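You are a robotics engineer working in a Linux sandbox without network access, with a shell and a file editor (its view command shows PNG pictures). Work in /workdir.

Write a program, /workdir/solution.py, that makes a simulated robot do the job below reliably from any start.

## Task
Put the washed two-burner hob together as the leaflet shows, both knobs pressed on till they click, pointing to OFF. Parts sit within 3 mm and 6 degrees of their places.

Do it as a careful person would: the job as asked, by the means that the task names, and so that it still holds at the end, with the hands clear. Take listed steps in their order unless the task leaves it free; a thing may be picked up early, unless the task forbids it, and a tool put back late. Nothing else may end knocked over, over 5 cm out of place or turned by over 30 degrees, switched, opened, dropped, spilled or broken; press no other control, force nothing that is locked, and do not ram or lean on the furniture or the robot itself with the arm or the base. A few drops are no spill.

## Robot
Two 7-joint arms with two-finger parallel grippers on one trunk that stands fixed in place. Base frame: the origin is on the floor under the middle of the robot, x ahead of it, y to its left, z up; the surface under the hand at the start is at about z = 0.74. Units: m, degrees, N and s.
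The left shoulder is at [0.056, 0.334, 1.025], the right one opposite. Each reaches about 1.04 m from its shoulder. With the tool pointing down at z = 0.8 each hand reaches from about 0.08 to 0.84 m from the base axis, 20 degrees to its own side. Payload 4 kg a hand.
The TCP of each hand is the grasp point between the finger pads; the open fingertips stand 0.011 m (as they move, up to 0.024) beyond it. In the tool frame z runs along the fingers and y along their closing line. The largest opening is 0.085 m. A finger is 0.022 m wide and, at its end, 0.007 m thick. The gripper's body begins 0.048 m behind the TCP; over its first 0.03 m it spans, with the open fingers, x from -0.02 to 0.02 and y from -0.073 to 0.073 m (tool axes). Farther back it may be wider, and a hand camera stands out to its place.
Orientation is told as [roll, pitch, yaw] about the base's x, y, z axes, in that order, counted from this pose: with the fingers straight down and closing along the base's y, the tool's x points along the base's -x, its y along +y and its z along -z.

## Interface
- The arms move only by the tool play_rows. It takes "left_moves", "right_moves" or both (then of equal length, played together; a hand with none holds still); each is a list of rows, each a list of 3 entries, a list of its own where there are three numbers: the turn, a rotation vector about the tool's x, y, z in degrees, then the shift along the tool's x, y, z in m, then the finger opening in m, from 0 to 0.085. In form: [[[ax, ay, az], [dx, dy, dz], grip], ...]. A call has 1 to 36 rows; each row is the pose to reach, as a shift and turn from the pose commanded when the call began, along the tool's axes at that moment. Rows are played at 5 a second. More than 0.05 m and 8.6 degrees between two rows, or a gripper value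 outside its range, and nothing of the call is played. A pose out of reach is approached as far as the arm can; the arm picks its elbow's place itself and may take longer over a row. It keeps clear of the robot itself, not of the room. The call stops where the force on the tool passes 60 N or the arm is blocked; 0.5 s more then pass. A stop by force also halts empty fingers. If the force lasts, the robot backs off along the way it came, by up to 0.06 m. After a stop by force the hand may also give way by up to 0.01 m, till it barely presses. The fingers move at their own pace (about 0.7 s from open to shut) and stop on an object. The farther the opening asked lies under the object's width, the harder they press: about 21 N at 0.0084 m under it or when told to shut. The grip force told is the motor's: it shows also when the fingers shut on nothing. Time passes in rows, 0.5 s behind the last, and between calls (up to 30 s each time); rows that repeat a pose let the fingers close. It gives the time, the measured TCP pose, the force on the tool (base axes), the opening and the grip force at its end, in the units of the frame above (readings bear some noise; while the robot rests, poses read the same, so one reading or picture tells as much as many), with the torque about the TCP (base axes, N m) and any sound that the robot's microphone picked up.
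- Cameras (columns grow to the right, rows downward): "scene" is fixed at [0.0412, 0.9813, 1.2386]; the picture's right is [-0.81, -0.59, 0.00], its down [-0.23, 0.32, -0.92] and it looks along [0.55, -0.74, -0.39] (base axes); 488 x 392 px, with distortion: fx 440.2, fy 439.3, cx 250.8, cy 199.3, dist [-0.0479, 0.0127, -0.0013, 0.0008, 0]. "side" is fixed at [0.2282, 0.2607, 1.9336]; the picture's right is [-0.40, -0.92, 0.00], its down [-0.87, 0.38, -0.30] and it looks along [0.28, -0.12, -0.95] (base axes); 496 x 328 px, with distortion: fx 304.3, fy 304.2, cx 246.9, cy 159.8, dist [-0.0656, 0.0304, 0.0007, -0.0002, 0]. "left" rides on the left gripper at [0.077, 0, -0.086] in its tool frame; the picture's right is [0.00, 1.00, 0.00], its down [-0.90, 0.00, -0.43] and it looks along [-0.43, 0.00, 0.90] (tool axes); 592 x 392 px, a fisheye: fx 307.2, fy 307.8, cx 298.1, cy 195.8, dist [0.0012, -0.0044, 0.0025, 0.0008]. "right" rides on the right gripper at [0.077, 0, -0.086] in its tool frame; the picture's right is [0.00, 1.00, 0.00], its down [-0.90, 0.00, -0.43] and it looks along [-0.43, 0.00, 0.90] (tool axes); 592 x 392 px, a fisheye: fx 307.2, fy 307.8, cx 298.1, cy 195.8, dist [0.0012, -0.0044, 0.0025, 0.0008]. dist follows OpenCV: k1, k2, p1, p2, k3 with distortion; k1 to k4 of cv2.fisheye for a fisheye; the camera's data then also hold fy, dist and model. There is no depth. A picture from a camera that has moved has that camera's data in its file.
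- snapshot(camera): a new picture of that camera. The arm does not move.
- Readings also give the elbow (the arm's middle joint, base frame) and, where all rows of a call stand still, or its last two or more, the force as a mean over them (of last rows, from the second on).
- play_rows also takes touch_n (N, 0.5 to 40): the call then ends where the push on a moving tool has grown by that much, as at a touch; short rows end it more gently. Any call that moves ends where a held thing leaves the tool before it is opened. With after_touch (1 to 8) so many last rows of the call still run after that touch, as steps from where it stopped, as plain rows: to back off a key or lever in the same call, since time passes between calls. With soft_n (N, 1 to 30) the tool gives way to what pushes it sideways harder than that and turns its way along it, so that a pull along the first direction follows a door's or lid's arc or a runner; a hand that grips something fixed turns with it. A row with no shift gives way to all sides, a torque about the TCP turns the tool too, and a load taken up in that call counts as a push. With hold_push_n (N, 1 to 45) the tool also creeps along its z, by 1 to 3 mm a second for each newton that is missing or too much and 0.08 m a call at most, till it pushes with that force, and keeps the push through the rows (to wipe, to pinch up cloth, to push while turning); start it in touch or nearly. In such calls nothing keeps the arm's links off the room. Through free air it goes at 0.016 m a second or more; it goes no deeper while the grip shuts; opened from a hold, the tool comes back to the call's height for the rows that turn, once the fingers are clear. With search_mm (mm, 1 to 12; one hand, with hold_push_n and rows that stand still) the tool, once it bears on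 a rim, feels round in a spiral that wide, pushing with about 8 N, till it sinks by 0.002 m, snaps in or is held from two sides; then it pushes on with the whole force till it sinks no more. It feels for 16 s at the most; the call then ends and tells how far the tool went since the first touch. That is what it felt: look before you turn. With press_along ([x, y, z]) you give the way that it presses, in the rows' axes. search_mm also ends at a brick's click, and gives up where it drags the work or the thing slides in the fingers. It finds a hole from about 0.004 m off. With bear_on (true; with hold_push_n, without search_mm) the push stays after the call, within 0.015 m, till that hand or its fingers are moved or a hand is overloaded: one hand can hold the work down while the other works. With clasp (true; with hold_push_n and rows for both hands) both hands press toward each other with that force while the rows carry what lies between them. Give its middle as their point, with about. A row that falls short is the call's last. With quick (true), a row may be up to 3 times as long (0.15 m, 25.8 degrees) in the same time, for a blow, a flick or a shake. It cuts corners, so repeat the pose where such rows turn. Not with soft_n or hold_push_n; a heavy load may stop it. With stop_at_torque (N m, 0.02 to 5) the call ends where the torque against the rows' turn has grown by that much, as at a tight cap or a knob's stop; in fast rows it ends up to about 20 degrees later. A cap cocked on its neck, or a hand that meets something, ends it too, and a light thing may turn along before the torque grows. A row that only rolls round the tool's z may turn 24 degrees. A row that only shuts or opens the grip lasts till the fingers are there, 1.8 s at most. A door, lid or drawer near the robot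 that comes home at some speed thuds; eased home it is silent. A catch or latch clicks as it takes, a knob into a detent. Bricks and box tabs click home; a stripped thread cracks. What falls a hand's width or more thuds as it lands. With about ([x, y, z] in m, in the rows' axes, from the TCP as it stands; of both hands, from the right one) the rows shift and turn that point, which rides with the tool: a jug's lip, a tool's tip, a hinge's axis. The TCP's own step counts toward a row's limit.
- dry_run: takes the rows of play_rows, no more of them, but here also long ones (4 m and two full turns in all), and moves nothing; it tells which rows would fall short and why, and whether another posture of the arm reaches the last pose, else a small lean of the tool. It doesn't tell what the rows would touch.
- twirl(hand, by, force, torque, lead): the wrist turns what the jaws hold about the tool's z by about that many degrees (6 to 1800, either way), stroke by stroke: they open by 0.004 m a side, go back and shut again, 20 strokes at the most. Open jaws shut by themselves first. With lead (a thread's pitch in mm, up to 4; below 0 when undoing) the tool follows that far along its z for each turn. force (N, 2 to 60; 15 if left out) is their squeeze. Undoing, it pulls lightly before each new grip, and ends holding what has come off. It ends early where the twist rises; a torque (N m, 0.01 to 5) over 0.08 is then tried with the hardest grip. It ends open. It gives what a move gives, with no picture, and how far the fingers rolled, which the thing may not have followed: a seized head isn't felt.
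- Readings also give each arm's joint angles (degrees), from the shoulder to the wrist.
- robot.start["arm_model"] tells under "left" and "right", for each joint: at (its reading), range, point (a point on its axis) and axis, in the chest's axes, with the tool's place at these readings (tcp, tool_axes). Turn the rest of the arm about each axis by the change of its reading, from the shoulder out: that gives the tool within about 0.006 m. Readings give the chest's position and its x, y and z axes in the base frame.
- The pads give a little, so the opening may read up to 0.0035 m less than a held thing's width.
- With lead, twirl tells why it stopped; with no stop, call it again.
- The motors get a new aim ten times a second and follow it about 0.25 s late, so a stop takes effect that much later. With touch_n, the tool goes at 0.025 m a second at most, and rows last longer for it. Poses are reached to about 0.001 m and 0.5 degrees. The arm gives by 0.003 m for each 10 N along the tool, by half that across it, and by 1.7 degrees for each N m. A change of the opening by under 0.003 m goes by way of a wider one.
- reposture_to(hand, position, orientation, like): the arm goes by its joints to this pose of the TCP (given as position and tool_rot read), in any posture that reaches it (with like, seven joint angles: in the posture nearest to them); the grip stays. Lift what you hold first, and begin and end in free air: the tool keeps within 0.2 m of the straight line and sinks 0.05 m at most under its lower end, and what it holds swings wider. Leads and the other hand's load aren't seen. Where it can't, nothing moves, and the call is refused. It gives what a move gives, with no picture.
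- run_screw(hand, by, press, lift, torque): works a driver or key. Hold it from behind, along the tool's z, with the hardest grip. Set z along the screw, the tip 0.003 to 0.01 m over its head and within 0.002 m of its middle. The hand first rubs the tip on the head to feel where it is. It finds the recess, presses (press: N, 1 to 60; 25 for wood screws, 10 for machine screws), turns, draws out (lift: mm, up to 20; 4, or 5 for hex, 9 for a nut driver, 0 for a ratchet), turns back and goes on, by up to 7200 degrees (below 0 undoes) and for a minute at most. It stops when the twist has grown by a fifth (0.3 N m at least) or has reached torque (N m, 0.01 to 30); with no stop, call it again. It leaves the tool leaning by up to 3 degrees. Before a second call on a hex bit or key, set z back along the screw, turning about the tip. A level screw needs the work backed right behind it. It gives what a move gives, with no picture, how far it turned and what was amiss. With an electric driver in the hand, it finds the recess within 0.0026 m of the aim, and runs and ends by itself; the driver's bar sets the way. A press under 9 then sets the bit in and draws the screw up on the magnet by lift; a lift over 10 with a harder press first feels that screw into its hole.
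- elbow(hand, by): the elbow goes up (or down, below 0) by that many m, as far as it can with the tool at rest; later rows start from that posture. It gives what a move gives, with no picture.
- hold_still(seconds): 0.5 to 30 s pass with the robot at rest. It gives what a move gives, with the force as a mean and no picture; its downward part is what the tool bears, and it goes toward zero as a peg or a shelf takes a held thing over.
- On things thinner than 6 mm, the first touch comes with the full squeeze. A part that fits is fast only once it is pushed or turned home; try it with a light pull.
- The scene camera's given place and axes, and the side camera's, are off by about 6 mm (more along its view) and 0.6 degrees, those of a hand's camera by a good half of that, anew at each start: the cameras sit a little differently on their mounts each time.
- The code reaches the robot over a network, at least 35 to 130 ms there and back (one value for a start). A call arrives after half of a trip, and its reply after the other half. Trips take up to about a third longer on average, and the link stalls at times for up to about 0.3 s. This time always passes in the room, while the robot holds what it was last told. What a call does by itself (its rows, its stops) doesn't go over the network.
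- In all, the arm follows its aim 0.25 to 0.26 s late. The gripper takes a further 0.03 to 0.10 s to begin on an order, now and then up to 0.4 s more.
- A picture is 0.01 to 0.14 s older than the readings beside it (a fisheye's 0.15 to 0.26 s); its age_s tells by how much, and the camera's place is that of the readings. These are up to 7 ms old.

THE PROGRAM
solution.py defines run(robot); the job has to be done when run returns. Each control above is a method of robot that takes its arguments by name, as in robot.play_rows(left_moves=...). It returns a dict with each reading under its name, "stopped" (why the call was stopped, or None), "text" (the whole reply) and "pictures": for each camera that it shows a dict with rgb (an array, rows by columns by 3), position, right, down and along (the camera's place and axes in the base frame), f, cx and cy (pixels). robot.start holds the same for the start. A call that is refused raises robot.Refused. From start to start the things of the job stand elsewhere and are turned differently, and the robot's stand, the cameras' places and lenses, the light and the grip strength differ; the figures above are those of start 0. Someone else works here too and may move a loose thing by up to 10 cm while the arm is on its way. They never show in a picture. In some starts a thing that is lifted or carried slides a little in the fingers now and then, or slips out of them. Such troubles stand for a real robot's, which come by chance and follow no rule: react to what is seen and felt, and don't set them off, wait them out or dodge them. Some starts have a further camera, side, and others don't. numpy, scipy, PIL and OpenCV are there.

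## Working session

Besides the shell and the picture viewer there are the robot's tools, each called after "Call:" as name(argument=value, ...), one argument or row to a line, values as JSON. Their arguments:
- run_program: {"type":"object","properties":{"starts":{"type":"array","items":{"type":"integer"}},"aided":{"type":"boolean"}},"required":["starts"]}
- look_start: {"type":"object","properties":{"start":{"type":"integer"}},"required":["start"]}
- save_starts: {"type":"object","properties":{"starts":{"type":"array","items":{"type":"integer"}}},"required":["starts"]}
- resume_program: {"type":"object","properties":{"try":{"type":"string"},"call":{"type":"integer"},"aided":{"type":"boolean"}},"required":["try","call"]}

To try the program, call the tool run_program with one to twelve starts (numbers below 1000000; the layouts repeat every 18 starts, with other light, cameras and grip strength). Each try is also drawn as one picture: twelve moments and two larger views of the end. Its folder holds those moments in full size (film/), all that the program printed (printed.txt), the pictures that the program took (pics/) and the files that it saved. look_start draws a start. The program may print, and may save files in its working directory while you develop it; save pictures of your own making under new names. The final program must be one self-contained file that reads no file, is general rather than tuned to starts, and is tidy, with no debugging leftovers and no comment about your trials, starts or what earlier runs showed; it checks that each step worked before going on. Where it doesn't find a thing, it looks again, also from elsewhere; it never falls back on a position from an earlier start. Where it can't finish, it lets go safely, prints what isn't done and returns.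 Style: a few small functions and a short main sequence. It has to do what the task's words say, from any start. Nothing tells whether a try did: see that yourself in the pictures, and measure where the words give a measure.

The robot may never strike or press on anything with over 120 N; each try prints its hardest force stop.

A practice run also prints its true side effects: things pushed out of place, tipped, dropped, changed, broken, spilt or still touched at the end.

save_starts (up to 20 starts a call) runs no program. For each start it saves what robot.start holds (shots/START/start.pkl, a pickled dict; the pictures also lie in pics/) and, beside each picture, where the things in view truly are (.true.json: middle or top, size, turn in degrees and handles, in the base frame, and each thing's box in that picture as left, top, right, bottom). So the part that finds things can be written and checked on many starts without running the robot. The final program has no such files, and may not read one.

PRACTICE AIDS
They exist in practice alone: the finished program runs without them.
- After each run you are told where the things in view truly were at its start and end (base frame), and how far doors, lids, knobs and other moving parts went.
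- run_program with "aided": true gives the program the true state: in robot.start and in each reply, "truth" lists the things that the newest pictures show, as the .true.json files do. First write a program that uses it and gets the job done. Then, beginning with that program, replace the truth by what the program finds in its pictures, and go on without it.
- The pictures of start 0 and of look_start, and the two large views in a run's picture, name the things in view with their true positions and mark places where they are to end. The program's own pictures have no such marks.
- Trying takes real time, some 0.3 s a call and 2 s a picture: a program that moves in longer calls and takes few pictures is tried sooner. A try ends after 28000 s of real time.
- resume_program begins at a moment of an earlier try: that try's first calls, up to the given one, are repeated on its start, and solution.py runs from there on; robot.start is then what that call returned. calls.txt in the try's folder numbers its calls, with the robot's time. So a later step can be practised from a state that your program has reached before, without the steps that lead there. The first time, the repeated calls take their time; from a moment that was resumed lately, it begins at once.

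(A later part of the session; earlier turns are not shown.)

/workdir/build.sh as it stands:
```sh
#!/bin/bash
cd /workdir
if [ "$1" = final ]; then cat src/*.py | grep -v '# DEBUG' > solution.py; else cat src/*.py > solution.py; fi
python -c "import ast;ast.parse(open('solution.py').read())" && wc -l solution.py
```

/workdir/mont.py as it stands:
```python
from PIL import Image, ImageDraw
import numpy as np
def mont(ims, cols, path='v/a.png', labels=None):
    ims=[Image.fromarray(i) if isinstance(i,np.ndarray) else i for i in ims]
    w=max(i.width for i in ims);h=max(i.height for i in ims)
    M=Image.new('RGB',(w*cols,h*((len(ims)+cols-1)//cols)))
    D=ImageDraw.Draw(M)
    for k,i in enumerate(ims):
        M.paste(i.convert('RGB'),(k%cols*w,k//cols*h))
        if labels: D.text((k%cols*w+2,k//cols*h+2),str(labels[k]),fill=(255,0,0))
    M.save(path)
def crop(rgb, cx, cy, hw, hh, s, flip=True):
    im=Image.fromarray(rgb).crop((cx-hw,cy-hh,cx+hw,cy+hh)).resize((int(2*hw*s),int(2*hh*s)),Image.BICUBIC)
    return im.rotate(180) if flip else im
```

```bash
cd /workdir && cat src/f_job.py
```

```text
def refit(views, part, shift=0.002, tilt=3, starts=(5, 2, 0)):
    """Measure a part anew, starting from where it is thought to be."""
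    spread = [shift] * 3 + [tilt, tilt, 5 if len(part.kind.spokes) else 0.01]
    found = best_seen(measure(views, part.kind, part.p, part.R, spread, SPANS[start:]) for start in starts)
    LOG[-1].update(part=(found.kind.name, found.p, found.R), guess=(part.p, part.R))  # DEBUG
    return found


def look_closely(arm, part):
    """The parts that lie round about the place where one was seen. A crown or a disc may prove to be upside down."""
    view, again = arm.look(), []
    if part.p[2] > arm.hob.table + 0.004 or slant(part.R) > 2:
        again = [refit([view], part, 0.006, 4)]
    if part.kind.family in ('crown', 'disc'):
        again.append(find_tipped(view, part.kind, at_height(part.p, part.bottom), 0.01, [180]))
    again = [found for found in again if found and is_real(view, found)][-1:]
    return again + [other for other in on_table(arm.hob, view, part.p, 0.15)
                    if all(gap(other.p, found.p) > 0.03 for found in again)]


def measure_load(arm):
    """See how the held part lies in the fingers now."""
    view, guess = arm.look(), arm.load()
    if not arm.holds():
        raise Trouble(f'the {guess.kind.name} slipped out of the fingers')
    part = refit([view], guess)
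    if part.share < 0.6:
        note('in hand poor', part.share)  # DEBUG
        pivot = arm.p + fingertip(arm.width) * arm.R[:, 2]
        planes = [(pivot + T @ (guess.p - pivot) - sag * UP, T @ guess.R) for T in tilts(7, 3) for sag in (0, 0.006)]
        part = best_seen([part, find_askew(view, guess.kind, planes, 0.015)])
    note('in hand', (part.p - guess.p) @ arm.R * 1000, Rotation.from_matrix(arm.R.T @ part.R @ guess.R.T @ arm.R).as_rotvec(degrees=True), part.share, 'w', arm.width * 1000)  # DEBUG
    if part.share < 0.5 or slant(guess.R.T @ part.R) > 12:
        raise Trouble(f'the {guess.kind.name} hangs askew in the fingers')
    arm.take(part)


def descend(part, grasp):
    """Bring the open fingers down round a part, having seen that it is still there. Gives the part as seen."""
    arm, handling = grasp.arm, HANDLING[part.kind.family]
    rise = (part.kind.height - handling.height + handling.depth + 0.012) * UP
    arm.grip = grasp.opening
    arm.move(grasp.p + rise + 0.02 * UP, grasp.R, step=0.025)
    arm.move(grasp.p + rise, step=0.005, touch_n=4)
    seen = refit([arm.look()], part, 0.002, 0.1 if slant(part.R) < 1 else 2)
    note('near', (seen.p - part.p) * 1000, seen.share)  # DEBUG
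    if seen.share < 0.5 or gap(seen.p, part.p) > 0.005:
        raise Trouble(f'the {part.kind.name} is no longer where it was')
    seen.p[2] = part.p[2]
    goal = grasp.p + seen.p - part.p
    stopped = arm.glide(arm.aim_p + goal + 0.004 * UP - arm.p, step=0.004, touch_n=4)
    stopped = stopped or arm.glide(arm.aim_p + goal - arm.p, step=0.002, touch_n=4)
    note('down', bool(stopped), (arm.p - goal) * 1000, 'lean', slant(-grasp.R), 'twist', arm.wrist_turn(grasp.p, grasp.R), 'cost', grasp.cost)  # DEBUG
    if arm.p[2] - goal[2] > 0.003:
        raise Trouble(f'the fingers met something on the way down to the {part.kind.name}')
    return seen


def feel_along_rim(arm, opening):
    """A dish is held well only where the pads lie flat on its rim, and so close furthest: feel for such a spot."""
    dish, p, R = arm.load(), arm.aim_p, arm.aim_R
    for angle in (6, -6, -12, 12, 3, -3, -9, 9):
        note('rim', arm.width * 1000)  # DEBUG
        if arm.width < grip_width(dish.kind):
            return
        arm.set_grip(opening)
        spin = turn(dish.R[:, 2], angle)
        arm.move(dish.p + spin @ (p - dish.p), spin @ R, step=0.005)
        arm.set_grip(0)


def pick(part, grasp):
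    """Grip a part, see that the grip holds, and lift it clear."""
    arm, family = grasp.arm, part.kind.family
    seen = descend(part, grasp)
    arm.set_grip(0)
    arm.take(seen)
    arm.held.p[1] = ((part.p - grasp.p) @ grasp.R)[1]
    note('grip', arm.width * 1000, arm.reply[arm.name + '_finger_force'])  # DEBUG
    if not arm.holds() or abs(arm.width - grip_width(part.kind)) > 0.004 and not part.tipped:
        arm.set_grip(grasp.opening)
        raise Trouble(f'the fingers did not get hold of the {part.kind.name}')
    if family == 'dish':
        feel_along_rim(arm, grasp.opening)
        arm.move(arm.aim_p + 0.04 * UP, step=0.01)
        measure_load(arm)
    arm.move(at_height(arm.aim_p, grasp.p[2] + arm.hob.p[2] + CLEAR - part.bottom), step=0.02)


def insert(arm, seat, final):
    """Lower the held part into its seat, feeling for the way in if it meets a rim. Tells whether it went home."""
    handling, target = HANDLING[seat.kind.family], arm.hob.point(seat.p)

    def miss():
        return arm.load().p - target

    def lower():
        arm.glide(arm.aim_p + ((handling.release or -0.006) - miss()[2]) * UP, step=0.002, touch_n=8)
        note('seat', bool(arm.reply['stopped']), miss() * 1000, arm.force)  # DEBUG
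        for _ in range(3):
            if handling.release and np.hypot(*miss()[:2]) > 0.0005:
                arm.glide(arm.aim_p - miss() * [1, 1, 0], touch_n=4)
        if handling.release: note('centred', miss() * 1000)  # DEBUG
        return not arm.holds() or (arm.clicked if seat.clicks else miss()[2] < handling.release + 0.003)

    arm.move(*arm.carrying(target + (handling.entry + 0.012) * UP, final), step=0.015)
    measure_load(arm)
    arm.move(*arm.carrying(target + (handling.entry + 0.009) * UP, final), step=0.002)
    for rise in (0.006, 0.003):
        arm.move(arm.aim_p - miss() + (handling.entry + rise) * UP, step=0.002)
    note('above', miss() * 1000)  # DEBUG
    if lower():
        return True
    arm.play([(arm.aim_p, arm.aim_R)] * 5, hold_push_n=10, search_mm=3, press_along=(-UP @ arm.aim_R).tolist())
    note('push', miss() * 1000, arm.force, arm.reply['stopped'])  # DEBUG
    return not arm.holds() or lower()


def withdraw(arm):
    """Open the fingers a little, take them straight up, and open them wide."""
    if arm.grip == 0:
        arm.set_grip(arm.width + 0.012)
    arm.glide(arm.aim_p + 0.012 * UP, step=0.006)
    arm.glide(at_height(arm.aim_p, max(arm.aim_p[2], arm.hob.p[2] + CLEAR + 0.025)))
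    if slant(-arm.aim_R) > 60:
        arm.glide(arm.aim_p + 0.02 * UP, tool_axes(yaw_and_lean(arm.aim_R)[0]))
    arm.set_grip(OPEN)


class Bench:
    """The two arms, the parts that lie about, and the seats that are filled."""

    def __init__(self, robot):
        self.arms = [Arm(robot, 'left'), Arm(robot, 'right')]
        self.loose, self.filled, self.failed = [], {}, []

    def use(self, arm):
        for other in self.arms:
            if other is not arm and not other.parked:
                other.park()

    def go(self, arm, p, R):
        """Travel above everything on the hob, and round the front of the leaflet."""
        self.use(arm)
        height, step = max(p[2], min(arm.aim_p[2], 0.95)), 0.025 if arm.holds() else 0.04
        start, end = arm.hob.local(arm.aim_p), arm.hob.local(p)
        if abs(start[1] - end[1]) > 0.1:
            for (x, y, _), axes in ((start, arm.aim_R), (end, R)):
                if x > 0.06:
                    arm.travel(at_height(arm.hob.point([0.03, y, 0]), height), axes, height, step=step)
        arm.travel(p, R, height, step=step)

    def reach(self, arm, p, R):
        """Take an empty hand to a pose, if need be by way of the arm's usual posture. Tells whether it got there."""
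        for again in (False, True):
            if again:
                arm.park()
            with suppress(Trouble):
                self.go(arm, p, R)
                return True
            note('reach failed', arm.name, p, arm.p)  # DEBUG

    def view_of(self, arm, target, twist, lean, distance):
        self.reach(arm, *arm.viewpoint(target, twist, lean, distance))
        return arm.look()

    def survey_pictures(self, arm, shift=0.0):
        self.use(arm)
        shots = []
        for x, y, lean in ((0.42, 0.45, 0), (0.68, 0.45, -12), (0.68, 0.15, -12), (0.42, 0.13, 0)):
            arm.travel(np.array([x - shift, arm.side * (y + shift), 1.05]), tool_axes(arm.side * 20, 0, lean), 1.0)
            shots.append(arm.picture())
        return shots

    def get_bearings(self):
        """Look over the table, find the hob, calibrate both hand cameras on its wells, and list the parts."""
        for arm in self.arms:
            arm.park()
        for shift in (0.0, 0.08):
            shots = {arm: self.survey_pictures(arm, shift) for arm in self.arms}
            hob = find_hob([View(shot, np.zeros(6)) for arm in self.arms for shot in shots[arm]])
            if hob:
                break
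        else:
            raise Trouble('the hob was not found')
        for arm in self.arms[::-1]:
            self.use(arm)
            close = []
            for twist, lean in ((10, 15), (90, 25), (180, 5), (270, 15)):
                arm.travel(*arm.viewpoint(hob.point(WELL * arm.side), twist, lean, 0.2), hob.p[2] + CLEAR + 0.02)
                close.append(arm.picture())
            arm.mount, arm.hob, share = calibrate(shots[arm] + close, hob)
            note('cal', arm.name, arm.mount * ([1000] * 3 + [1] * 3), arm.hob.p * 1000, arm.hob.yaw, arm.hob.big_side, share)  # DEBUG
            if share < 0.6:
                raise Trouble(f'the {arm.name} camera could not be calibrated')
        self.loose = distinct([part for arm in self.arms for shot in shots[arm]
                               for part in on_table(arm.hob, View(shot, arm.mount), shot['tcp'] + [0.03, 0, 0], 0.3)])
        note('seen', len(self.loose), sorted((round(float(part.share), 2), part.kind.name) for part in self.loose)[:3])  # DEBUG

    def listed(self, kind):
        return [part for part in self.loose if part.kind is kind]

    def remember(self, seen):
        self.loose = seen + [old for old in self.loose if all(gap(old.p, new.p) > 0.03 for new in seen)]

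    def astray(self, hob, view, kind, centre, reach):
        """The parts of a kind that a picture shows on the hob or aslant, other than on a filled seat."""
        taken = [hob.point(seat.p) for seat in self.filled.values() if seat.kind.family == kind.family]

        def free(p):
            return all(gap(p, other) > 0.04 for other in taken)

        levels = np.arange(-0.03, 0.045, 0.012) if hob.covers(centre) else np.arange(-HOB_HEIGHT, -0.03, 0.012)
        planes = [(at_height(centre, hob.p[2] + z), T) for z in levels for T in tilts(10, 2)]
        found = (find_parts(view, [kind], at_height(centre, hob.p[2]), 2 * reach, lambda p: free(p) and hob.covers(p))
                 + [find_askew(view, kind, planes, reach, free)])
        note('astray', [(part.p, round(slant(part.R)), part.share) for part in found if part], true_places(kind))  # DEBUG
        return distinct(filter(None, found))

    def suspects(self, hob, view, kind, centre):
        """What may be a part of this kind that has fallen: on the hob, aslant, or tipped over."""
        yield from self.astray(hob, view, kind, centre, 0.1)
        known = [(part.p, 0.025) for part in self.loose] + [(hob.point(side * WELL), 0.012) for side in (1, -1)]
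        for slants, z in product(SLANTS if len(kind.profile) else [], (hob.table, hob.p[2])):
            yield find_tipped(view, kind, at_height(centre, z), 0.15, slants,
                              lambda p: hob.covers(p) == (z > hob.table) and all(gap(p, q) > r for q, r in known))

    def bears_out(self, arm, part):
        """Look at a suspect from another side, and list it if it is there."""
        view = self.view_of(arm, part.p, 110, 5, 0.25)
        note('suspect', part.p, slant(part.R), part.share, true_places(part.kind))  # DEBUG
        part = refit([view], part, 0.004, starts=[2])
        note('  again', part.p, slant(part.R), part.share, is_real(view, part))  # DEBUG
        if is_real(view, part):
            self.remember([part])
            return True

    def search(self, kind, last_seen, everywhere):
        """Look for a part that is not on the list, from further off and from two sides. Tells whether it was found."""
        hob, known = self.arms[0].hob, len(self.listed(kind))
        spots = sorted((hob.point([x, side * y, 0]) for x, y in SEARCH_SPOTS * everywhere for side in (1, -1)),
                       key=lambda spot: gap(spot, last_seen))
        for spot, twist in [(last_seen, 20), (last_seen, 200)] + [(spot, twist) for twist in (20, 200) for spot in spots]:
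            arm = self.arms[int(hob.local(spot)[1] < 0)]
            spot = at_height(spot, hob.p[2] if hob.covers(spot) else hob.table)
            view = self.view_of(arm, spot, twist, 5, 0.3)
            self.remember(on_table(arm.hob, view, spot, 0.22))
            note('search', spot, twist, [q.p for q in self.loose if q.kind is kind], true_places(kind))  # DEBUG
            suspects = filter(None, self.suspects(arm.hob, view, kind, spot))
            if len(self.listed(kind)) > known or any(self.bears_out(arm, part) for part in suspects):
                return True

    def approach(self, seat):
        """Bring a hand over a part for this seat and see how it lies. Gives the part and the grasp."""
        looked, last_seen = None, self.arms[0].hob.point(seat.p)
        for _ in range(8):
            if not self.listed(seat.kind) and not self.search(seat.kind, last_seen, True):
                raise Trouble(f'no {seat.kind.name} was found')
            part = max(self.listed(seat.kind), key=lambda part: seat.side * part.p[1])
            self.loose.remove(part)
            grasp = plan_grasp(self.arms, part, seat, self.loose, self.failed)
            if not grasp:
                raise Trouble(f'the {seat.kind.name} is out of reach')
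            arm, last_seen = grasp.arm, part.p
            above = grasp.p + (arm.hob.p[2] + CLEAR - part.bottom) * UP
            if looked is arm and np.linalg.norm(above - arm.p) < 0.02:
                arm.move(above, grasp.R)
                return part, grasp
            if not self.reach(arm, above, grasp.R):
                self.failed.append(grasp)
            seen, looked = look_closely(arm, part), arm
            note('look', arm.name, part.p, [(q.kind.name, round(float(q.share), 2), round(gap(q.p, part.p) * 1000), round(slant(q.R))) for q in seen])  # DEBUG
            self.remember(seen)
            if not any(found.kind is seat.kind and gap(found.p, part.p) < 0.11 for found in seen):
                self.search(seat.kind, last_seen, False)
                looked = None
        raise Trouble(f'the {seat.kind.name} could not be pinned down')

    def place(self, grasp, seat):
        """Carry the held part to its seat and put it in."""
        arm = grasp.arm
        above = at_height(arm.hob.point(seat.p), arm.hob.p[2] + CLEAR)
        for _ in range(3):
            self.go(arm, *arm.carrying(above, grasp.final))
            measure_load(arm)
            if insert(arm, seat, grasp.final):
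                return
        raise Trouble(f'the {seat.kind.name} does not go in')

    def stand_up(self, grasp):
        """Swing the hand over so that a tipped part comes upright, and lower that onto the hob's corner."""
        arm = grasp.arm
        p, R = arm.carrying(grasp.target + (CLEAR + 0.02) * UP, grasp.final)
        high, yaw = p + 0.08 * UP, yaw_and_lean(R)[0]
        self.go(arm, high, tool_axes(yaw))
        arm.reposture(high, yaw, [-20, 30, -42, 95, 26, 62, 55])
        arm.move(p, step=0.025)
        arm.move(p, R)
        note('swung', slant(grasp.final), slant(-arm.R), arm.reply[arm.name + '_joint angles'])  # DEBUG
        arm.glide(arm.aim_p + (grasp.target[2] - 0.008 - arm.load().bottom) * UP, step=0.003, touch_n=4)
        note('stood', bool(arm.reply['stopped']), (arm.load().bottom - grasp.target[2]) * 1000, arm.force)  # DEBUG

    def put_back(self, grasp):
        """Set down what is still in the fingers where it was taken from, high enough for a part that dangles."""
        arm = grasp.arm
        with suppress(Trouble):
            if gap(arm.p, grasp.p) > 0.03:
                self.go(arm, at_height(grasp.p, arm.hob.p[2] + CLEAR + 2 * arm.held.kind.radius), grasp.R)
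                arm.move(grasp.p + arm.held.kind.radius * 2 * UP)
        if arm.holds():
            arm.glide(at_height(arm.aim_p, grasp.p[2] - 0.003), step=0.005, touch_n=6)

    def is_seated(self, arm, seat):
        """Look at a seat, from more sides if in doubt. A part that lies there amiss goes back on the list."""
        guess, views = Part(seat.kind, arm.hob.point(seat.p), arm.hob.R @ turn(UP, seat.turns[0]), 0), []
        for twist in (None, 20, 200):
            views.append(self.view_of(arm, guess.p, twist, 10, 0.2) if twist else arm.look())
            part = refit(views, guess, tilt=0.1 if seat.kind.family == 'disc' else 3)
            note('check', (part.p - guess.p) * 1000, Rotation.from_matrix(part.R @ guess.R.T).as_rotvec(degrees=True), part.share, true_places(seat.kind, guess.p))  # DEBUG
            if is_real(views[-1], part) and seat.holds(arm.hob, part):
                return True
        self.filled.pop(seat.step, None)
        parts = [part] + [refit(views, rough, 0.004) for rough in self.astray(arm.hob, views[-1], seat.kind, guess.p, 0.04)]
        self.remember(distinct([part for part in parts if is_real(views[-1], part)]))
        return False

    def fill(self, seat):
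        """Get a part onto a seat, and try again when something goes wrong."""
        TAG[0] = seat.name; note('=====', TAG[0])  # DEBUG
        for _ in range(8):
            part, grasp = self.approach(seat)
            arm, known = grasp.arm, len(self.loose)
            arm.clicked = False
            try:
                pick(part, grasp)
                self.stand_up(grasp) if part.tipped else self.place(grasp, seat)
            except (Trouble, arm.robot.Refused):
                note('TROUBLE', __import__('sys').exc_info()[1], arm.p)  # DEBUG
                self.failed.append(grasp)
                if arm.holds():
                    self.put_back(grasp)
            last_seen = arm.load().p if arm.grip == 0 else part.p
            withdraw(arm)
            if gap(last_seen, arm.hob.point(seat.p)) < 0.05 and self.is_seated(arm, seat) and arm.clicked >= seat.clicks:
                self.filled[seat.step] = seat
                return
            if len(self.loose) == known:
                self.search(seat.kind, last_seen, False)
        raise Trouble(f'the {seat.name} could not be seated')

    def inspect(self):
        """Look at the topmost parts once more; a seat whose part has shifted counts as open again."""
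        for seat in sorted(self.filled.values(), key=lambda seat: seat.side):
            if seat.kind.family in ('disc', 'rest', 'knob'):
                TAG[0] = 'inspect ' + seat.name; note('=====', TAG[0])  # DEBUG
                arm = self.arms[seat.side < 0]
                self.reach(arm, *arm.viewpoint(arm.hob.point(seat.p), 110, 10, 0.22))
                self.is_seated(arm, seat)

    def to_do(self):
        return [step for step in STEPS if step not in self.filled]

    def stand_back(self):
        """Set down whatever is held right where the hand is, and take both hands away."""
        for arm in self.arms:
            try:
                if arm.holds():
                    arm.glide(at_height(arm.aim_p, arm.hob.table), step=0.005, touch_n=6)
                    withdraw(arm)
                if not arm.parked:
                    arm.park()
            except arm.robot.Refused as refusal:
                print(f'The {arm.name} arm stays where it is: {refusal}')


def true_places(kind, near=None):  # DEBUG
    return [(t['centre'][:2], t['foot_top_z'], t['yaw'], t['tilt']) for t in TRUTH[0] or [] if all(w in t['name'] for w in kind.name.split()) and (near is None or gap(np.array(t['centre']), near) < 0.05)]  # DEBUG


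def run(robot):
    bench = Bench(robot)
    try:
        bench.get_bearings()
        for _ in range(3):
            for step in bench.to_do():
                bench.fill(Seat(bench.arms[0].hob, *step))
            bench.inspect()
            if not bench.to_do():
                break
    except (Trouble, robot.Refused) as trouble:
        print('Stopped:', trouble)
    finally:  # DEBUG
        pickle.dump(LOG, open('log.pkl', 'wb')); pickle.dump(ERR, open('err.pkl', 'wb'))  # DEBUG
    bench.stand_back()
    if bench.to_do():
        print('Not done:', ', '.join(f'{side} {family}' for family, side in bench.to_do()))
```

```bash
cd /workdir && cp -r src src_v5 && ./build.sh final && grep -n "note(\|LOG\|TAG\|ERR\|TRUTH\|arm.reply\|arm.force\|pickle" solution.py; python -m pyflakes solution.py 2>&1 | head; cat summ3.py; cat inject.py; cat t34.py; ls
```

```text
1161 solution.py
python3.13: No module named pyflakes
import sys,glob,re
from collections import Counter
for d in sorted(glob.glob('runs/'+sys.argv[1]+'*')):
    L=open(d+'/notes.txt').read().splitlines(); out=[]; cur=None
    for l in L:
        l=re.sub(r'np.float64|array','',l)
        if '=====' in l:
            cur=[l.split('===== ')[1],[]]; out.append(cur); continue
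        if cur is None: continue
        e=cur[1]; w=l.split('] ',1)[1] if '] ' in l else l
        if w.startswith('INJECT'):
            odd=eval(l[l.index('] [',l.index('INJECT'))+2:]); e.append('INJ'+str(sorted({o[3] for o in odd}))[1:-1])
        elif w.startswith('TROUBLE'):
            e.append('drop' if 'left the tool' in w or 'slipped' in w else 'moved' if 'no longer' in w else 'reach' if 'out of reach' in w else 'bump' if 'force on' in w or 'met some' in w else 'nohold' if 'get hold' in w else 'askew' if 'askew' in w else 'noin' if 'not go in' in w else w[:60])
        elif w.startswith('search'): e.append('s')
        elif w.startswith('  again'): e.append(('Y' if 'True' in w else 'n')+str(round(float(w.split()[-3]))))
        elif w.startswith('swung'): e.append('swing'+str(round(float(w.split()[1]))))
        elif w.startswith('reach failed'): e.append('REACH')
        elif w.startswith('grip'): e.append('g')
        elif w.startswith('push'): e.append('push')
        elif w.startswith('check'): e.append('c')
        elif w.startswith('STOP') and not re.search('left the tool|it sank',w): e.append(w[:70])
    print('##',d[5:],L[-1].split(']')[0][1:],open(d+'/printed.txt').read().strip().split('Not done')[0][:200].strip())
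    for t,e in out:
        if e not in (['g','c'],['c']): print('    ',t+':',' '.join(e)[:400])


class Clumsy:
    """Development only: lets parts fall at random, to try out the recovery."""
    def __init__(self, robot, rate, families):
        self.r, self.rate, self.families, self.rng, self.count, self.width = robot, rate, families, np.random.default_rng(), {}, {}
        self.z = {}
    def __getattr__(self, name):
        return getattr(self.r, name)
    def play_rows(self, **kw):
        key = [k for k in kw if k.endswith('_moves')][0]; hand = key[:-6]; rows = kw[key]
        w = self.width.get(hand, 0)
        if len(kw) == 1 and rows[0][2] == 0 and len(rows) > 1 and 0.002 < w < 0.07 and self.z.get(hand, 0) > 0.855 and rows[-1][1][2] < 0.02 and self.count.get(TAG[0], 0) < 1 and TAG[0].split()[-1] in self.families:
            hits = np.flatnonzero(self.rng.random(len(rows)) < self.rate)
            if len(hits):
                k = int(hits[0]); self.count[TAG[0]] = self.count.get(TAG[0], 0) + 1
                rows = [[a, b, g if i < k else min(w + 0.02, OPEN)] for i, (a, b, g) in enumerate(rows[:k + 2])]
                self.r.play_rows(**{key: rows})
                self.r.hold_still(seconds=1)
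                reply = self.r.play_rows(**{key: [[[0, 0, 0], [0, 0, 0], 0]]})
                self.width[hand] = reply[hand + '_gripper_width']
                T = {}
                for cam in ('scene', 'side'):
                    try: T.update({(t['name'], tuple(t['centre'])): t for t in self.r.snapshot(camera=cam)['truth']})
                    except self.r.Refused: pass
                odd = [(t['name'], t['centre'], t['foot_top_z'][0], t['tilt']) for t in T.values() if 'hob' not in t['name'] and (t['tilt'] > 3 or all(x in t['name'] for x in TAG[0].split()[1:]) and gap(np.array(t['centre']), np.array(reply[hand + '_position'])) < 0.2)]
                note('INJECT', np.array(reply[hand + '_position']), odd)
                return dict(reply, stopped='stopped: the held thing left the tool; the commanded pose is now the measured one')
        reply = self.r.play_rows(**kw)
        self.width[hand] = reply[hand + '_gripper_width']; self.z[hand] = reply[hand + '_position'][2]
        return reply


_run = run
def run(robot):
    _run(Clumsy(robot, 0.06, ('cup', 'crown', 'disc', 'knob')))
exec(open('dev.py').read())
ims=[];labs=[]
for d,n,p,after in [('8','small cup',[0.66,-0.089,0.796],'drop'),('12','big crown',[0.39,-0.037,0.762],'INJECT'),('13','small crown',[0.528,-0.012,0.814],'stood'),('14','small crown',[0.524,-0.156,0.814],'stood')]:
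    L=pickle.load(open(f'runs/028_start{d}/log.pkl','rb')); p=np.array(p); k=0
    for i,s in enumerate(L):
        t=[t for nn,q,t in truth_parts(s['truth'] or []) if nn==n and gap(q,p)<0.005]
        v=View(s,s['mount'])
        if not t or not v.sees(v.project(p[None]))[0] or np.linalg.norm(v.eye-p)>0.36: continue
        c=v.project(p).round().astype(int); h=int(16/np.linalg.norm(v.eye-p))
        if min(c)<h: continue
        ims.append(cv2.resize(s['rgb'][c[1]-h:c[1]+h,c[0]-h:c[0]+h],(200,200),interpolation=cv2.INTER_CUBIC)); labs.append(f'{d}:{i+1} t{t[0]["tilt"]}'); k+=1
        if k==5: break
mont(ims,5,labels=labs); print(labs)
G.pkl
build.sh
cal.pkl
cam.py
collect_main.py
dev.py
e1.py
ed.py
exp1.py
exp2.py
exp3.py
exp4.py
fits.pkl
flip.py
inject.py
knobs.pkl
lib0.py
lib1.py
mont.py
notes.txt
ov.py
ov2.py
pics
raw.py
runs
shots
solution.py
solution_good_019.py
src
src_v1
src_v2
src_v3
src_v4
src_v5
start0
summ.py
summ2.py
summ3.py
swing.py
t1.py
t10.py
t11.py
t12.py
t13.py
t14.py
t15.py
t16.py
t17.py
t18.py
t19.py
t2.py
t20.py
t21.py
t22.py
t23.py
t24.py
t25.py
t26.py
t27.py
t28.py
t29.py
t3.py
t30.py
t31.py
t32.py
t33.py
t34.py
t4.py
t5.py
t6.py
t7.py
t8.py
t9.py
v
```

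Call:
run_program(
  starts=[27,28,29],
)

```text
start 27: the program ran to its end; ended at 762 s after 518 calls; force stops 0; side effects: none; picture: runs/029_start27/film.png
truly, at the start (base frame, m): big burner cup middle [0.398, 0.183, 0.758], turned 119.0 degrees; spill dish middle [0.539, 0.405, 0.746], turned 2.0 degrees; big flame crown middle [0.401, -0.14, 0.748], turned 144.0 degrees; big burner disc middle [0.406, 0.282, 0.747], turned -92.0 degrees; pot rest middle [0.81, 0.413, 0.763], turned 55.0 degrees; small burner cup middle [0.413, -0.252, 0.758], turned 130.0 degrees; spill dish middle [0.549, -0.38, 0.746], turned -89.0 degrees; small flame crown middle [0.418, 0.092, 0.748], turned -94.0 degrees; small burner disc middle [0.419, -0.342, 0.747], turned -122.0 degrees; pot rest middle [0.739, -0.493, 0.763], turned -175.0 degrees; control knob middle [0.435, 0.009, 0.751], turned -18.0 degrees; control knob middle [0.424, -0.06, 0.751], turned 159.0 degrees; two-burner hob middle [0.621, -0.028, 0.779], turned -90.0 degrees
truly, at the end (base frame, m): big burner cup middle [0.641, 0.108, 0.794], turned 119.0 degrees; spill dish middle [0.641, 0.107, 0.802], turned -33.0 degrees; big flame crown middle [0.641, 0.108, 0.815], turned 174.0 degrees; big burner disc middle [0.641, 0.107, 0.826], turned -106.0 degrees; pot rest middle [0.641, 0.108, 0.824], turned 0.0 degrees; small burner cup middle [0.641, -0.163, 0.794], turned 129.0 degrees; spill dish middle [0.641, -0.163, 0.802], turned -49.0 degrees; small flame crown middle [0.641, -0.163, 0.815], turned -141.0 degrees; small burner disc middle [0.64, -0.163, 0.826], turned -107.0 degrees; pot rest middle [0.641, -0.162, 0.824], turned 180.0 degrees; control knob middle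 [0.507, 0.023, 0.819], turned -89.0 degrees; control knob middle [0.507, -0.077, 0.819], turned -89.0 degrees

start 28: the program ran to its end; ended at 816 s after 552 calls; force stops 0; side effects: none; picture: runs/029_start28/film.png
truly, at the start (base frame, m): big burner cup middle [0.458, 0.257, 0.758], turned 67.0 degrees; spill dish middle [0.609, 0.408, 0.746], turned -94.0 degrees; big flame crown middle [0.458, -0.084, 0.748], turned -72.0 degrees; big burner disc middle [0.453, 0.389, 0.747], turned -65.0 degrees; pot rest middle [0.817, 0.45, 0.763], turned 112.0 degrees; small burner cup middle [0.472, -0.192, 0.758], turned 164.0 degrees; spill dish middle [0.592, -0.345, 0.746], turned -80.0 degrees; small flame crown middle [0.467, 0.162, 0.748], turned -20.0 degrees; small burner disc middle [0.429, -0.298, 0.747], turned -108.0 degrees; pot rest middle [0.801, -0.403, 0.763], turned -146.0 degrees; control knob middle [0.455, 0.076, 0.751], turned -75.0 degrees; control knob middle [0.429, 0.009, 0.751], turned 42.0 degrees; two-burner hob middle [0.671, 0.022, 0.779], turned -90.0 degrees
truly, at the end (base frame, m): big burner cup middle [0.691, 0.157, 0.794], turned 66.0 degrees; spill dish middle [0.692, 0.156, 0.802], turned -124.0 degrees; big flame crown middle [0.691, 0.157, 0.815], turned -42.0 degrees; big burner disc middle [0.691, 0.156, 0.826], turned -95.0 degrees; pot rest middle [0.692, 0.157, 0.824], turned 90.0 degrees; small burner cup middle [0.692, -0.112, 0.794], turned 164.0 degrees; spill dish middle [0.69, -0.112, 0.802], turned -49.0 degrees; small flame crown middle [0.691, -0.113, 0.815], turned -50.0 degrees; small burner disc middle [0.691, -0.113, 0.826], turned -93.0 degrees; pot rest middle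 [0.692, -0.112, 0.824], turned -90.0 degrees; control knob middle [0.557, 0.072, 0.819], turned -90.0 degrees; control knob middle [0.557, -0.028, 0.819], turned -91.0 degrees

start 29: the program ran to its end; ended at 691 s after 481 calls; force stops 0; side effects: none; picture: runs/029_start29/film.png
truly, at the start (base frame, m): big burner cup middle [0.317, 0.222, 0.758], turned -108.0 degrees; spill dish middle [0.445, 0.388, 0.746], turned -88.0 degrees; big flame crown middle [0.309, -0.105, 0.748], turned 49.0 degrees; big burner disc middle [0.306, 0.327, 0.747], turned 143.0 degrees; pot rest middle [0.689, 0.465, 0.763], turned 18.0 degrees; small burner cup middle [0.323, -0.203, 0.758], turned -131.0 degrees; spill dish middle [0.529, -0.355, 0.746], turned -89.0 degrees; small flame crown middle [0.315, 0.125, 0.748], turned -78.0 degrees; small burner disc middle [0.336, -0.324, 0.747], turned 31.0 degrees; pot rest middle [0.734, -0.367, 0.763], turned 47.0 degrees; control knob middle [0.318, 0.041, 0.751], turned -77.0 degrees; control knob middle [0.315, -0.024, 0.751], turned -78.0 degrees; two-burner hob middle [0.521, 0.022, 0.779], turned -90.0 degrees; hob leaflet middle [0.796, 0.082, 0.873], turned -91.0 degrees
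truly, at the end (base frame, m): big burner cup middle [0.541, 0.158, 0.794], turned -107.0 degrees; spill dish middle [0.541, 0.158, 0.802], turned -123.0 degrees; big flame crown middle [0.542, 0.158, 0.815], turned 94.0 degrees; big burner disc middle [0.542, 0.157, 0.826], turned 129.0 degrees; pot rest middle [0.541, 0.157, 0.824], turned 0.0 degrees; small burner cup middle [0.541, -0.113, 0.794], turned -131.0 degrees; spill dish middle [0.541, -0.113, 0.802], turned -64.0 degrees; small flame crown middle [0.541, -0.113, 0.815], turned -107.0 degrees; small burner disc middle [0.542, -0.113, 0.826], turned 61.0 degrees; pot rest middle [0.541, -0.114, 0.824], turned 90.0 degrees; control knob middle [0.407, 0.072, 0.819], turned -90.0 degrees; control knob middle [0.407, -0.028, 0.819], turned -89.0 degrees
```

```bash
cd /workdir && cp solution.py solution_good_029.py && wc -l solution.py && for d in runs/029*; do echo $d; cat $d/printed.txt; done; cat dev.py ed.py t32.py t33.py
```

```text
1161 solution.py
runs/029_start27
runs/029_start28
runs/029_start29
import glob, pickle, sys
from mont import *
src=''.join(open(f).read() for f in sorted(glob.glob('/workdir/src/*.py')))
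exec(compile(src,'src','exec'))
np.set_printoptions(precision=3, suppress=True, linewidth=200)
def datasets():
    return {f.split('/')[1]:pickle.load(open(f,'rb')) for f in sorted(glob.glob('runs/*/data.pkl'))}
def overlay(view, edges, s=3, pad=15, gamma=1.0, mask=False):
    index,pix,_,_,_=edge_profiles(view,edges,2)
    allp=view.project(edges[:,:3])
    lo=np.maximum(np.floor(allp.min(0))-pad,0).astype(int); hi=np.minimum(np.ceil(allp.max(0))+pad,view.rgb.shape[1::-1]).astype(int)
    im=(255*(view.rgb/255)**gamma).astype(np.uint8)
    if mask: im[view.clear==0]=im[view.clear==0]//2+np.array([0,80,0],np.uint8)
    im=im[lo[1]:hi[1],lo[0]:hi[0]]
    if s>20: s=s/max(im.shape)
    im=cv2.resize(im,None,fx=s,fy=s,interpolation=cv2.INTER_CUBIC)
    for p in pix:
        q=((p-lo+0.5)*s-0.5).round().astype(int); cv2.circle(im,tuple(q),1,(255,0,0),-1)
    return im
def kname(n):
    w=n.split()
    return (w[0]+' ' if w[0] in('big','small') else '')+w[-1]
def truth_parts(T):
    return [(kname(t['name']),np.array([t['centre'][0],t['centre'][1],t['foot_top_z'][0]]),t) for t in T if 'hob' not in t['name']]
def circ(radius, z, facing=0, inward=False, step=0, count=60):
    out = np.array([unit(a) for a in np.arange(count) * 360 / count])
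    return np.hstack([(radius * out + z * UP) / 1000, -out if inward else out, np.tile([facing, step], (count, 1))])
Kind.edges=property(lambda k: np.vstack([k.rings,k.spokes]))
def ovp(v,f,s=250): return overlay(v,placed(outline(f.kind,f.R,v.eye-f.p),f.p,f.R),s=s,pad=10,gamma=0.8)
def sub(f,a,b):
    s=open(f).read(); assert s.count(a)==1,(f,a,s.count(a)); open(f,'w').write(s.replace(a,b))
A,B,C,D,E,F=['src/'+n+'.py' for n in 'a_motion b_view c_parts d_hob e_plan f_job'.split()]
exec(open('dev.py').read())
import time
def ft(view, kind, centre, reach, slants, allowed, N, per, total):
    counts = np.ceil(N * np.sin(np.radians(slants)) + 0.1).astype(int)
    turns = [turn(unit(360 * k / count), tilt) for tilt, count in zip(slants, counts) for k in range(count)]
    shapes = [placed(outline(kind, R, view.eye - centre), foot_height(kind, R) * UP, R) for R in turns]
    places = [(score, p + foot_height(kind, R) * UP, R)
              for R, best in zip(turns, likely_places(view, shapes, centre, np.eye(3), reach, 12))
              for score, p in best if allowed(p)]
    tried = []
    for _, p, R in sorted(places, key=lambda place: -place[0]):
        if len(tried) < total and sum(gap(p, other) < 0.012 for other, _ in tried) < per:
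            tried.append((p, R))
    return distinct(filter(None, (confirm(view, kind, p, R, 3) for p, R in tried)))
cases=[('023_start19','small cup',(30,31),[0.488,-0.208,0.76],.74),('023_start20','big cup',(19,20),[0.398,0.308,0.764],.74),('023_start21','small cup',(24,25),[0.577,-0.011,0.826],.806),('023_start25','small cup',(30,31),[0.436, -0.197, 0.76],.74),('026_start20','small cup',(24,25,32),[0.414,-0.085,0.769],.74),('026_start21','big cup',(19,20,22),[0.487,0.23,0.764],.74),('026_start24','small cup',(24,25,28),[0.374,-0.109,0.76],.74)]
for N,per,total,slants in ((28,3,40,SLANTS),(44,3,40,SLANTS),(44,2,20,(69,))):
  res=[];t0=time.time()
  for d,n,idx,p,z in cases:
    L=pickle.load(open(f'runs/{d}/log.pkl','rb'))
    for i in idx:
        s=L[i-1]; v=View(s,s['mount']); p=np.array(p)
        hobc=[t['centre'] for q in L for t in q['truth'] or [] if 'two-burner' in t['name']]
        hob=Hob([hobc[0][0]+0.02,hobc[0][1],0.806],0) if hobc else None
        known=[q for _,q,t in truth_parts(s['truth']) if t['tilt']<5]
        F=ft(v,KINDS[n],at_height(p+[0.04,-0.03,0],z),0.15,slants,lambda q:all(gap(q,k)>0.025 for k in known) and (hob is None or hob.covers(q)==(z>0.8)),N,per,total)
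        ok=[np.linalg.norm(f.p+f.R[:,2]*f.kind.height/2-p)<0.005 for f in F]
        res.append(''.join('T' if o else 'f' for o in ok) or '-')
  print(N,per,total,len(slants),res,round((time.time()-t0)/len(res),1))
import glob,re,numpy as np
from collections import Counter
car=Counter(); T=[];Fa=[]
for d in sorted(glob.glob('runs/01[5-9]*')+glob.glob('runs/02*')):
    try: L=open(d+'/notes.txt').read().splitlines()
    except: continue
    inj=False; tag='none'; hob=None
    for k,l in enumerate(L):
        l=re.sub(r'np.float64|array','',l)
        if '] cal' in l:
            m=re.findall(r'\[([^\]]*)\]',l); hob=np.array(m[2].split(),float)/1000
        if '=====' in l: tag=l.split('===== ')[1]
        if 'INJECT' in l: inj=True
        if '] grip' in l: car[tag.split()[-1]]+=1
        if 'TROUBLE' in l and ('left the tool' in l or 'slipped' in l):
            if not inj:
                p=np.array(re.findall(r'\[([^\]]*)\]',l)[-1].split(),float)
                nxt=[x for x in L[k:k+6] if 'search' in x or 'check' in x][:1]
                print(d[5:],tag,np.round(p-hob,3),re.findall(r', (\d+)\)',nxt[0]) if nxt else '')
            inj=False
        if '  again' in l:
            w=l.split(); p=np.array(re.findall(r'\[([^\]]*)\]',l)[1].split(),float)
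            tp=eval(re.sub(r'np.float64|array','',L[k-1][L[k-1].index('[(') if '[(' in L[k-1] else -2:]))
            true=any(np.hypot(*(np.array(t[0])-p[:2]))<0.025 and abs(t[3]-float(w[-3]))<15 for t in tp)
            if float(w[-3])>42: (T if true else Fa).append((tag.split()[-1],float(w[-2]),w[-1]))
print(car)
print('true',sorted(T)); 
for f in('cup','knob'): print('false',f,len([x for x in Fa if x[0]==f]),sorted([x[1] for x in Fa if x[0]==f and x[2]=='True']))
```

View /workdir/runs/029_start29/film.png

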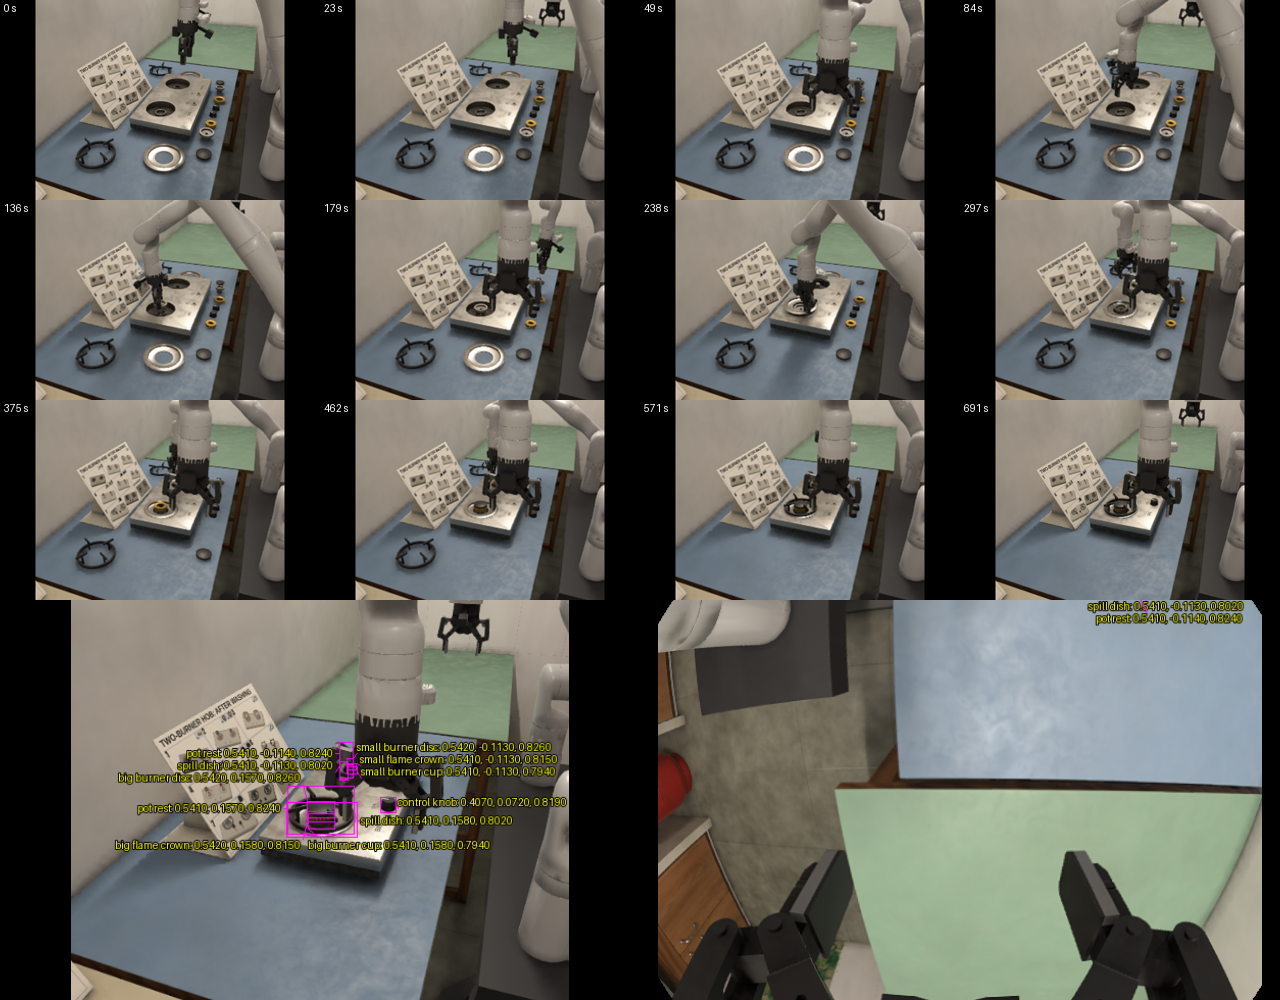

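```bash
cd /workdir && python summ3.py 028 | cut -c1-220; python t33.py | cut -c1-900; for s in 13 14; do echo == $s; grep -A1 "suspect" runs/028_start$s/notes.txt | sed 's/np.float64//g;s/array//g' | cut -c1-170 | grep -v '^--' | head -14; done
```

```text
## 028_start10 910s #94 
     right dish: g drop c c c g drop c c c bump c c c g c
     left big crown: moved s g INJ0 drop s Y0 g c
     left big disc: g INJ0 drop c
     right small disc: g INJ180 drop s Y178 g swing60 s Y4 g c
## 028_start12 1008s #76 Stopped: no big crown was found
     right small cup: g drop s Y68 g swing2 s Y1 g c
     left big crown: g INJ149 drop s s n35 s s s s s s s s s s s s s s s s s s s n23 n70 s n27 s s
## 028_start13 1088s #103 Stopped: no small crown was found
     left big crown: g INJ6 drop c c c g c
     right small crown: g INJ180 drop s Y5 g swing58 s n17 n54 s n24 s n2 s n2 s n2 s n1 n54 s n84 n86 s s n16 s n1 s n7 s n89 n91 s s s n1 n77 n147 s n26 n60 s n1 s n76 s n45 s n0 s n57 s s s
## 028_start14 1307s #114 Stopped: no small crown was found
     left big crown: g INJ0 drop c c c s Y3 g c
     right small crown: g INJ180 drop s s moved s Y1 g nohold s g nohold s Y2 g swing58 s n13 s n20 n174 s s n0 n72 n57 s s n0 n54 s n0 s s s n1 s n10 s s s s n1 n72 n59 s n21 n54 s s n92 s s n0 s s s s
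## 028_start8 1047s #85 Stopped: no small cup was found
     right small cup: g drop c c c s n78 s n74 n87 n81 s n91 s n76 n83 n102 s n80 s n76 n97 s s n73 s n78 s n78 s n2 n102 s n49 n54 s n63 s n107 s n72 n86 n91 s n63 n108 n75 s n88 s n76 s n78 s n53 s n65 n142 s s n82 n84
## 028_start9 702s #78 
     left big crown: g INJ0, 89 drop s g c
     right small crown: g INJ10, 89 drop c c c s Y11 g c
     left big disc: g INJ0, 89 drop s Y2 g c
     right small disc: g INJ0 drop s g c
     inspect right small disc: c c
019_start15 left dish [-0.146  0.426  0.003] ['0', '0']
019_start15 left big crown [-0.24  -0.115  0.08 ] ['0']
019_start15 right small crown [-0.214  0.099  0.083] ['0']
019_start15 right rest [ 0.192 -0.419  0.111] ['0', '0']
019_start15 right rest [-0.033 -0.215  0.114] []
019_start3 right small crown [-0.237  0.399  0.06 ] ['0']
022_start1 right dish [-0.093 -0.267  0.085] ['0', '0']
022_start12 left dish [-0.169  0.449  0.085] ['0', '0']
022_start13 right dish [-0.048 -0.419  0.087] ['0', '0']
022_start13 right dish [-0.016 -0.312  0.087] ['0', '0']
022_start5 left big cup [-0.235  0.14   0.096] ['0']
022_start5 left dish [-0.14   0.456  0.087] ['0', '0']
022_start9 right rest [-0.002 -0.229  0.115] ['0', '0']
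023_start24 left dish [0.001 0.062 0.084] ['5']
023_start24 right dish [-0.044 -0.306  0.074] ['0', '0']
026_start20 right small cup [-0.105 -0.177  0.102] ['143']
026_start21 left big cup [-0.227  0.146  0.076] ['67']
026_start23 left big disc [-0.143  0.3    0.078] ['0']
026_start23 left knob [-0.223  0.064  0.088] ['0', '0']
028_start10 right dish [-0.052 -0.187  0.054] ['5']
028_start10 right dish [-0.002 -0.2    0.047] ['6']
028_start12 right small cup [-0.255 -0.208  0.071] ['71']
028_start8 right small cup [ 0.003 -0.136  0.102] ['71']
Counter({'cup': 119, 'crown': 71, 'knob': 71, 'dish': 68, 'disc': 51, 'rest': 40, 'none': 1})
true [('cup', 0.681, 'True'), ('cup', 0.716, 'True'), ('cup', 0.749, 'True'), ('disc', 0.802, 'True'), ('knob', 0.789, 'True'), ('knob', 0.8, 'True'), ('knob', 0.863, 'True'), ('knob', 0.915, 'True')]
false cup 168 [0.608, 0.615, 0.616, 0.617, 0.621, 0.629, 0.669, 0.671, 0.683, 0.693, 0.697]
false knob 29 [0.603, 0.615, 0.641, 0.645, 0.714]
== 13
[456s #52] suspect [0.438 0.251 0.754] 14.31 0.925 [([0.441, 0.254], [0.74, 0.757], -171.0, 180)]
[456s #52]   again [0.44  0.251 0.745] 5.444 0.623 True
[524s #56] suspect [ 0.528 -0.012  0.813] 18.039 0.971 [([0.528, -0.012], [0.806, 0.823], -52.0, 0)]
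[524s #56]   again [ 0.531 -0.013  0.813] 16.988 0.458 False
[536s #57] suspect [ 0.531 -0.013  0.82 ] 50.55 0.652 [([0.528, -0.012], [0.806, 0.823], -52.0, 0)]
[536s #57]   again [ 0.531 -0.013  0.815] 53.586 0.341 False
[552s #59] suspect [ 0.528 -0.012  0.821] 19.08 0.905 [([0.528, -0.012], [0.806, 0.823], -52.0, 0)]
[552s #59]   again [ 0.525 -0.013  0.815] 23.819 0.359 False
[577s #61] suspect [ 0.527 -0.01   0.808] 0.0 0.662 [([0.528, -0.012], [0.806, 0.823], -52.0, 0)]
[577s #61]   again [ 0.527 -0.01   0.811] 2.089 0.575 False
[600s #63] suspect [ 0.528 -0.011  0.808] 0.007 0.864 [([0.528, -0.012], [0.806, 0.823], -52.0, 0)]
[600s #63]   again [ 0.527 -0.01   0.812] 2.338 0.637 False
[622s #65] suspect [ 0.528 -0.01   0.808] 0.0 0.63 [([0.528, -0.012], [0.806, 0.823], -52.0, 0)]
[622s #65]   again [ 0.528 -0.009  0.812] 1.746 0.57 False
== 14
[401s #45] suspect [0.58  0.08  0.799] 15.261 0.765 [([0.574, 0.084], [0.806, 0.823], -51.0, 0)]
[401s #45]   again [0.576 0.083 0.805] 2.552 0.823 True
[569s #59] suspect [0.434 0.16  0.739] 5.894 0.788 [([0.433, 0.161], [0.74, 0.757], 59.0, 180)]
[569s #59]   again [0.434 0.158 0.742] 1.092 0.649 True
[744s #70] suspect [0.435 0.16  0.738] 6.329 0.75 [([0.434, 0.16], [0.74, 0.757], 61.0, 180)]
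[744s #70]   again [0.434 0.158 0.742] 1.829 0.658 True
[813s #74] suspect [ 0.523 -0.158  0.815] 16.844 0.909 [([0.524, -0.156], [0.806, 0.823], 44.0, 0)]
[813s #74]   again [ 0.526 -0.157  0.814] 13.004 0.579 False
[838s #76] suspect [ 0.523 -0.155  0.816] 20.517 0.928 [([0.524, -0.156], [0.806, 0.823], 44.0, 0)]
[838s #76]   again [ 0.521 -0.154  0.817] 20.161 0.453 False
[843s #77] suspect [ 0.526 -0.156  0.828] 174.882 0.701 [([0.524, -0.156], [0.806, 0.823], 44.0, 0)]
[843s #77]   again [ 0.525 -0.159  0.817] 174.125 0.571 False
[887s #80] suspect [ 0.525 -0.156  0.807] 0.003 0.916 [([0.524, -0.156], [0.806, 0.823], 44.0, 0)]
[887s #80]   again [ 0.524 -0.155  0.814] 0.39 0.658 False
```

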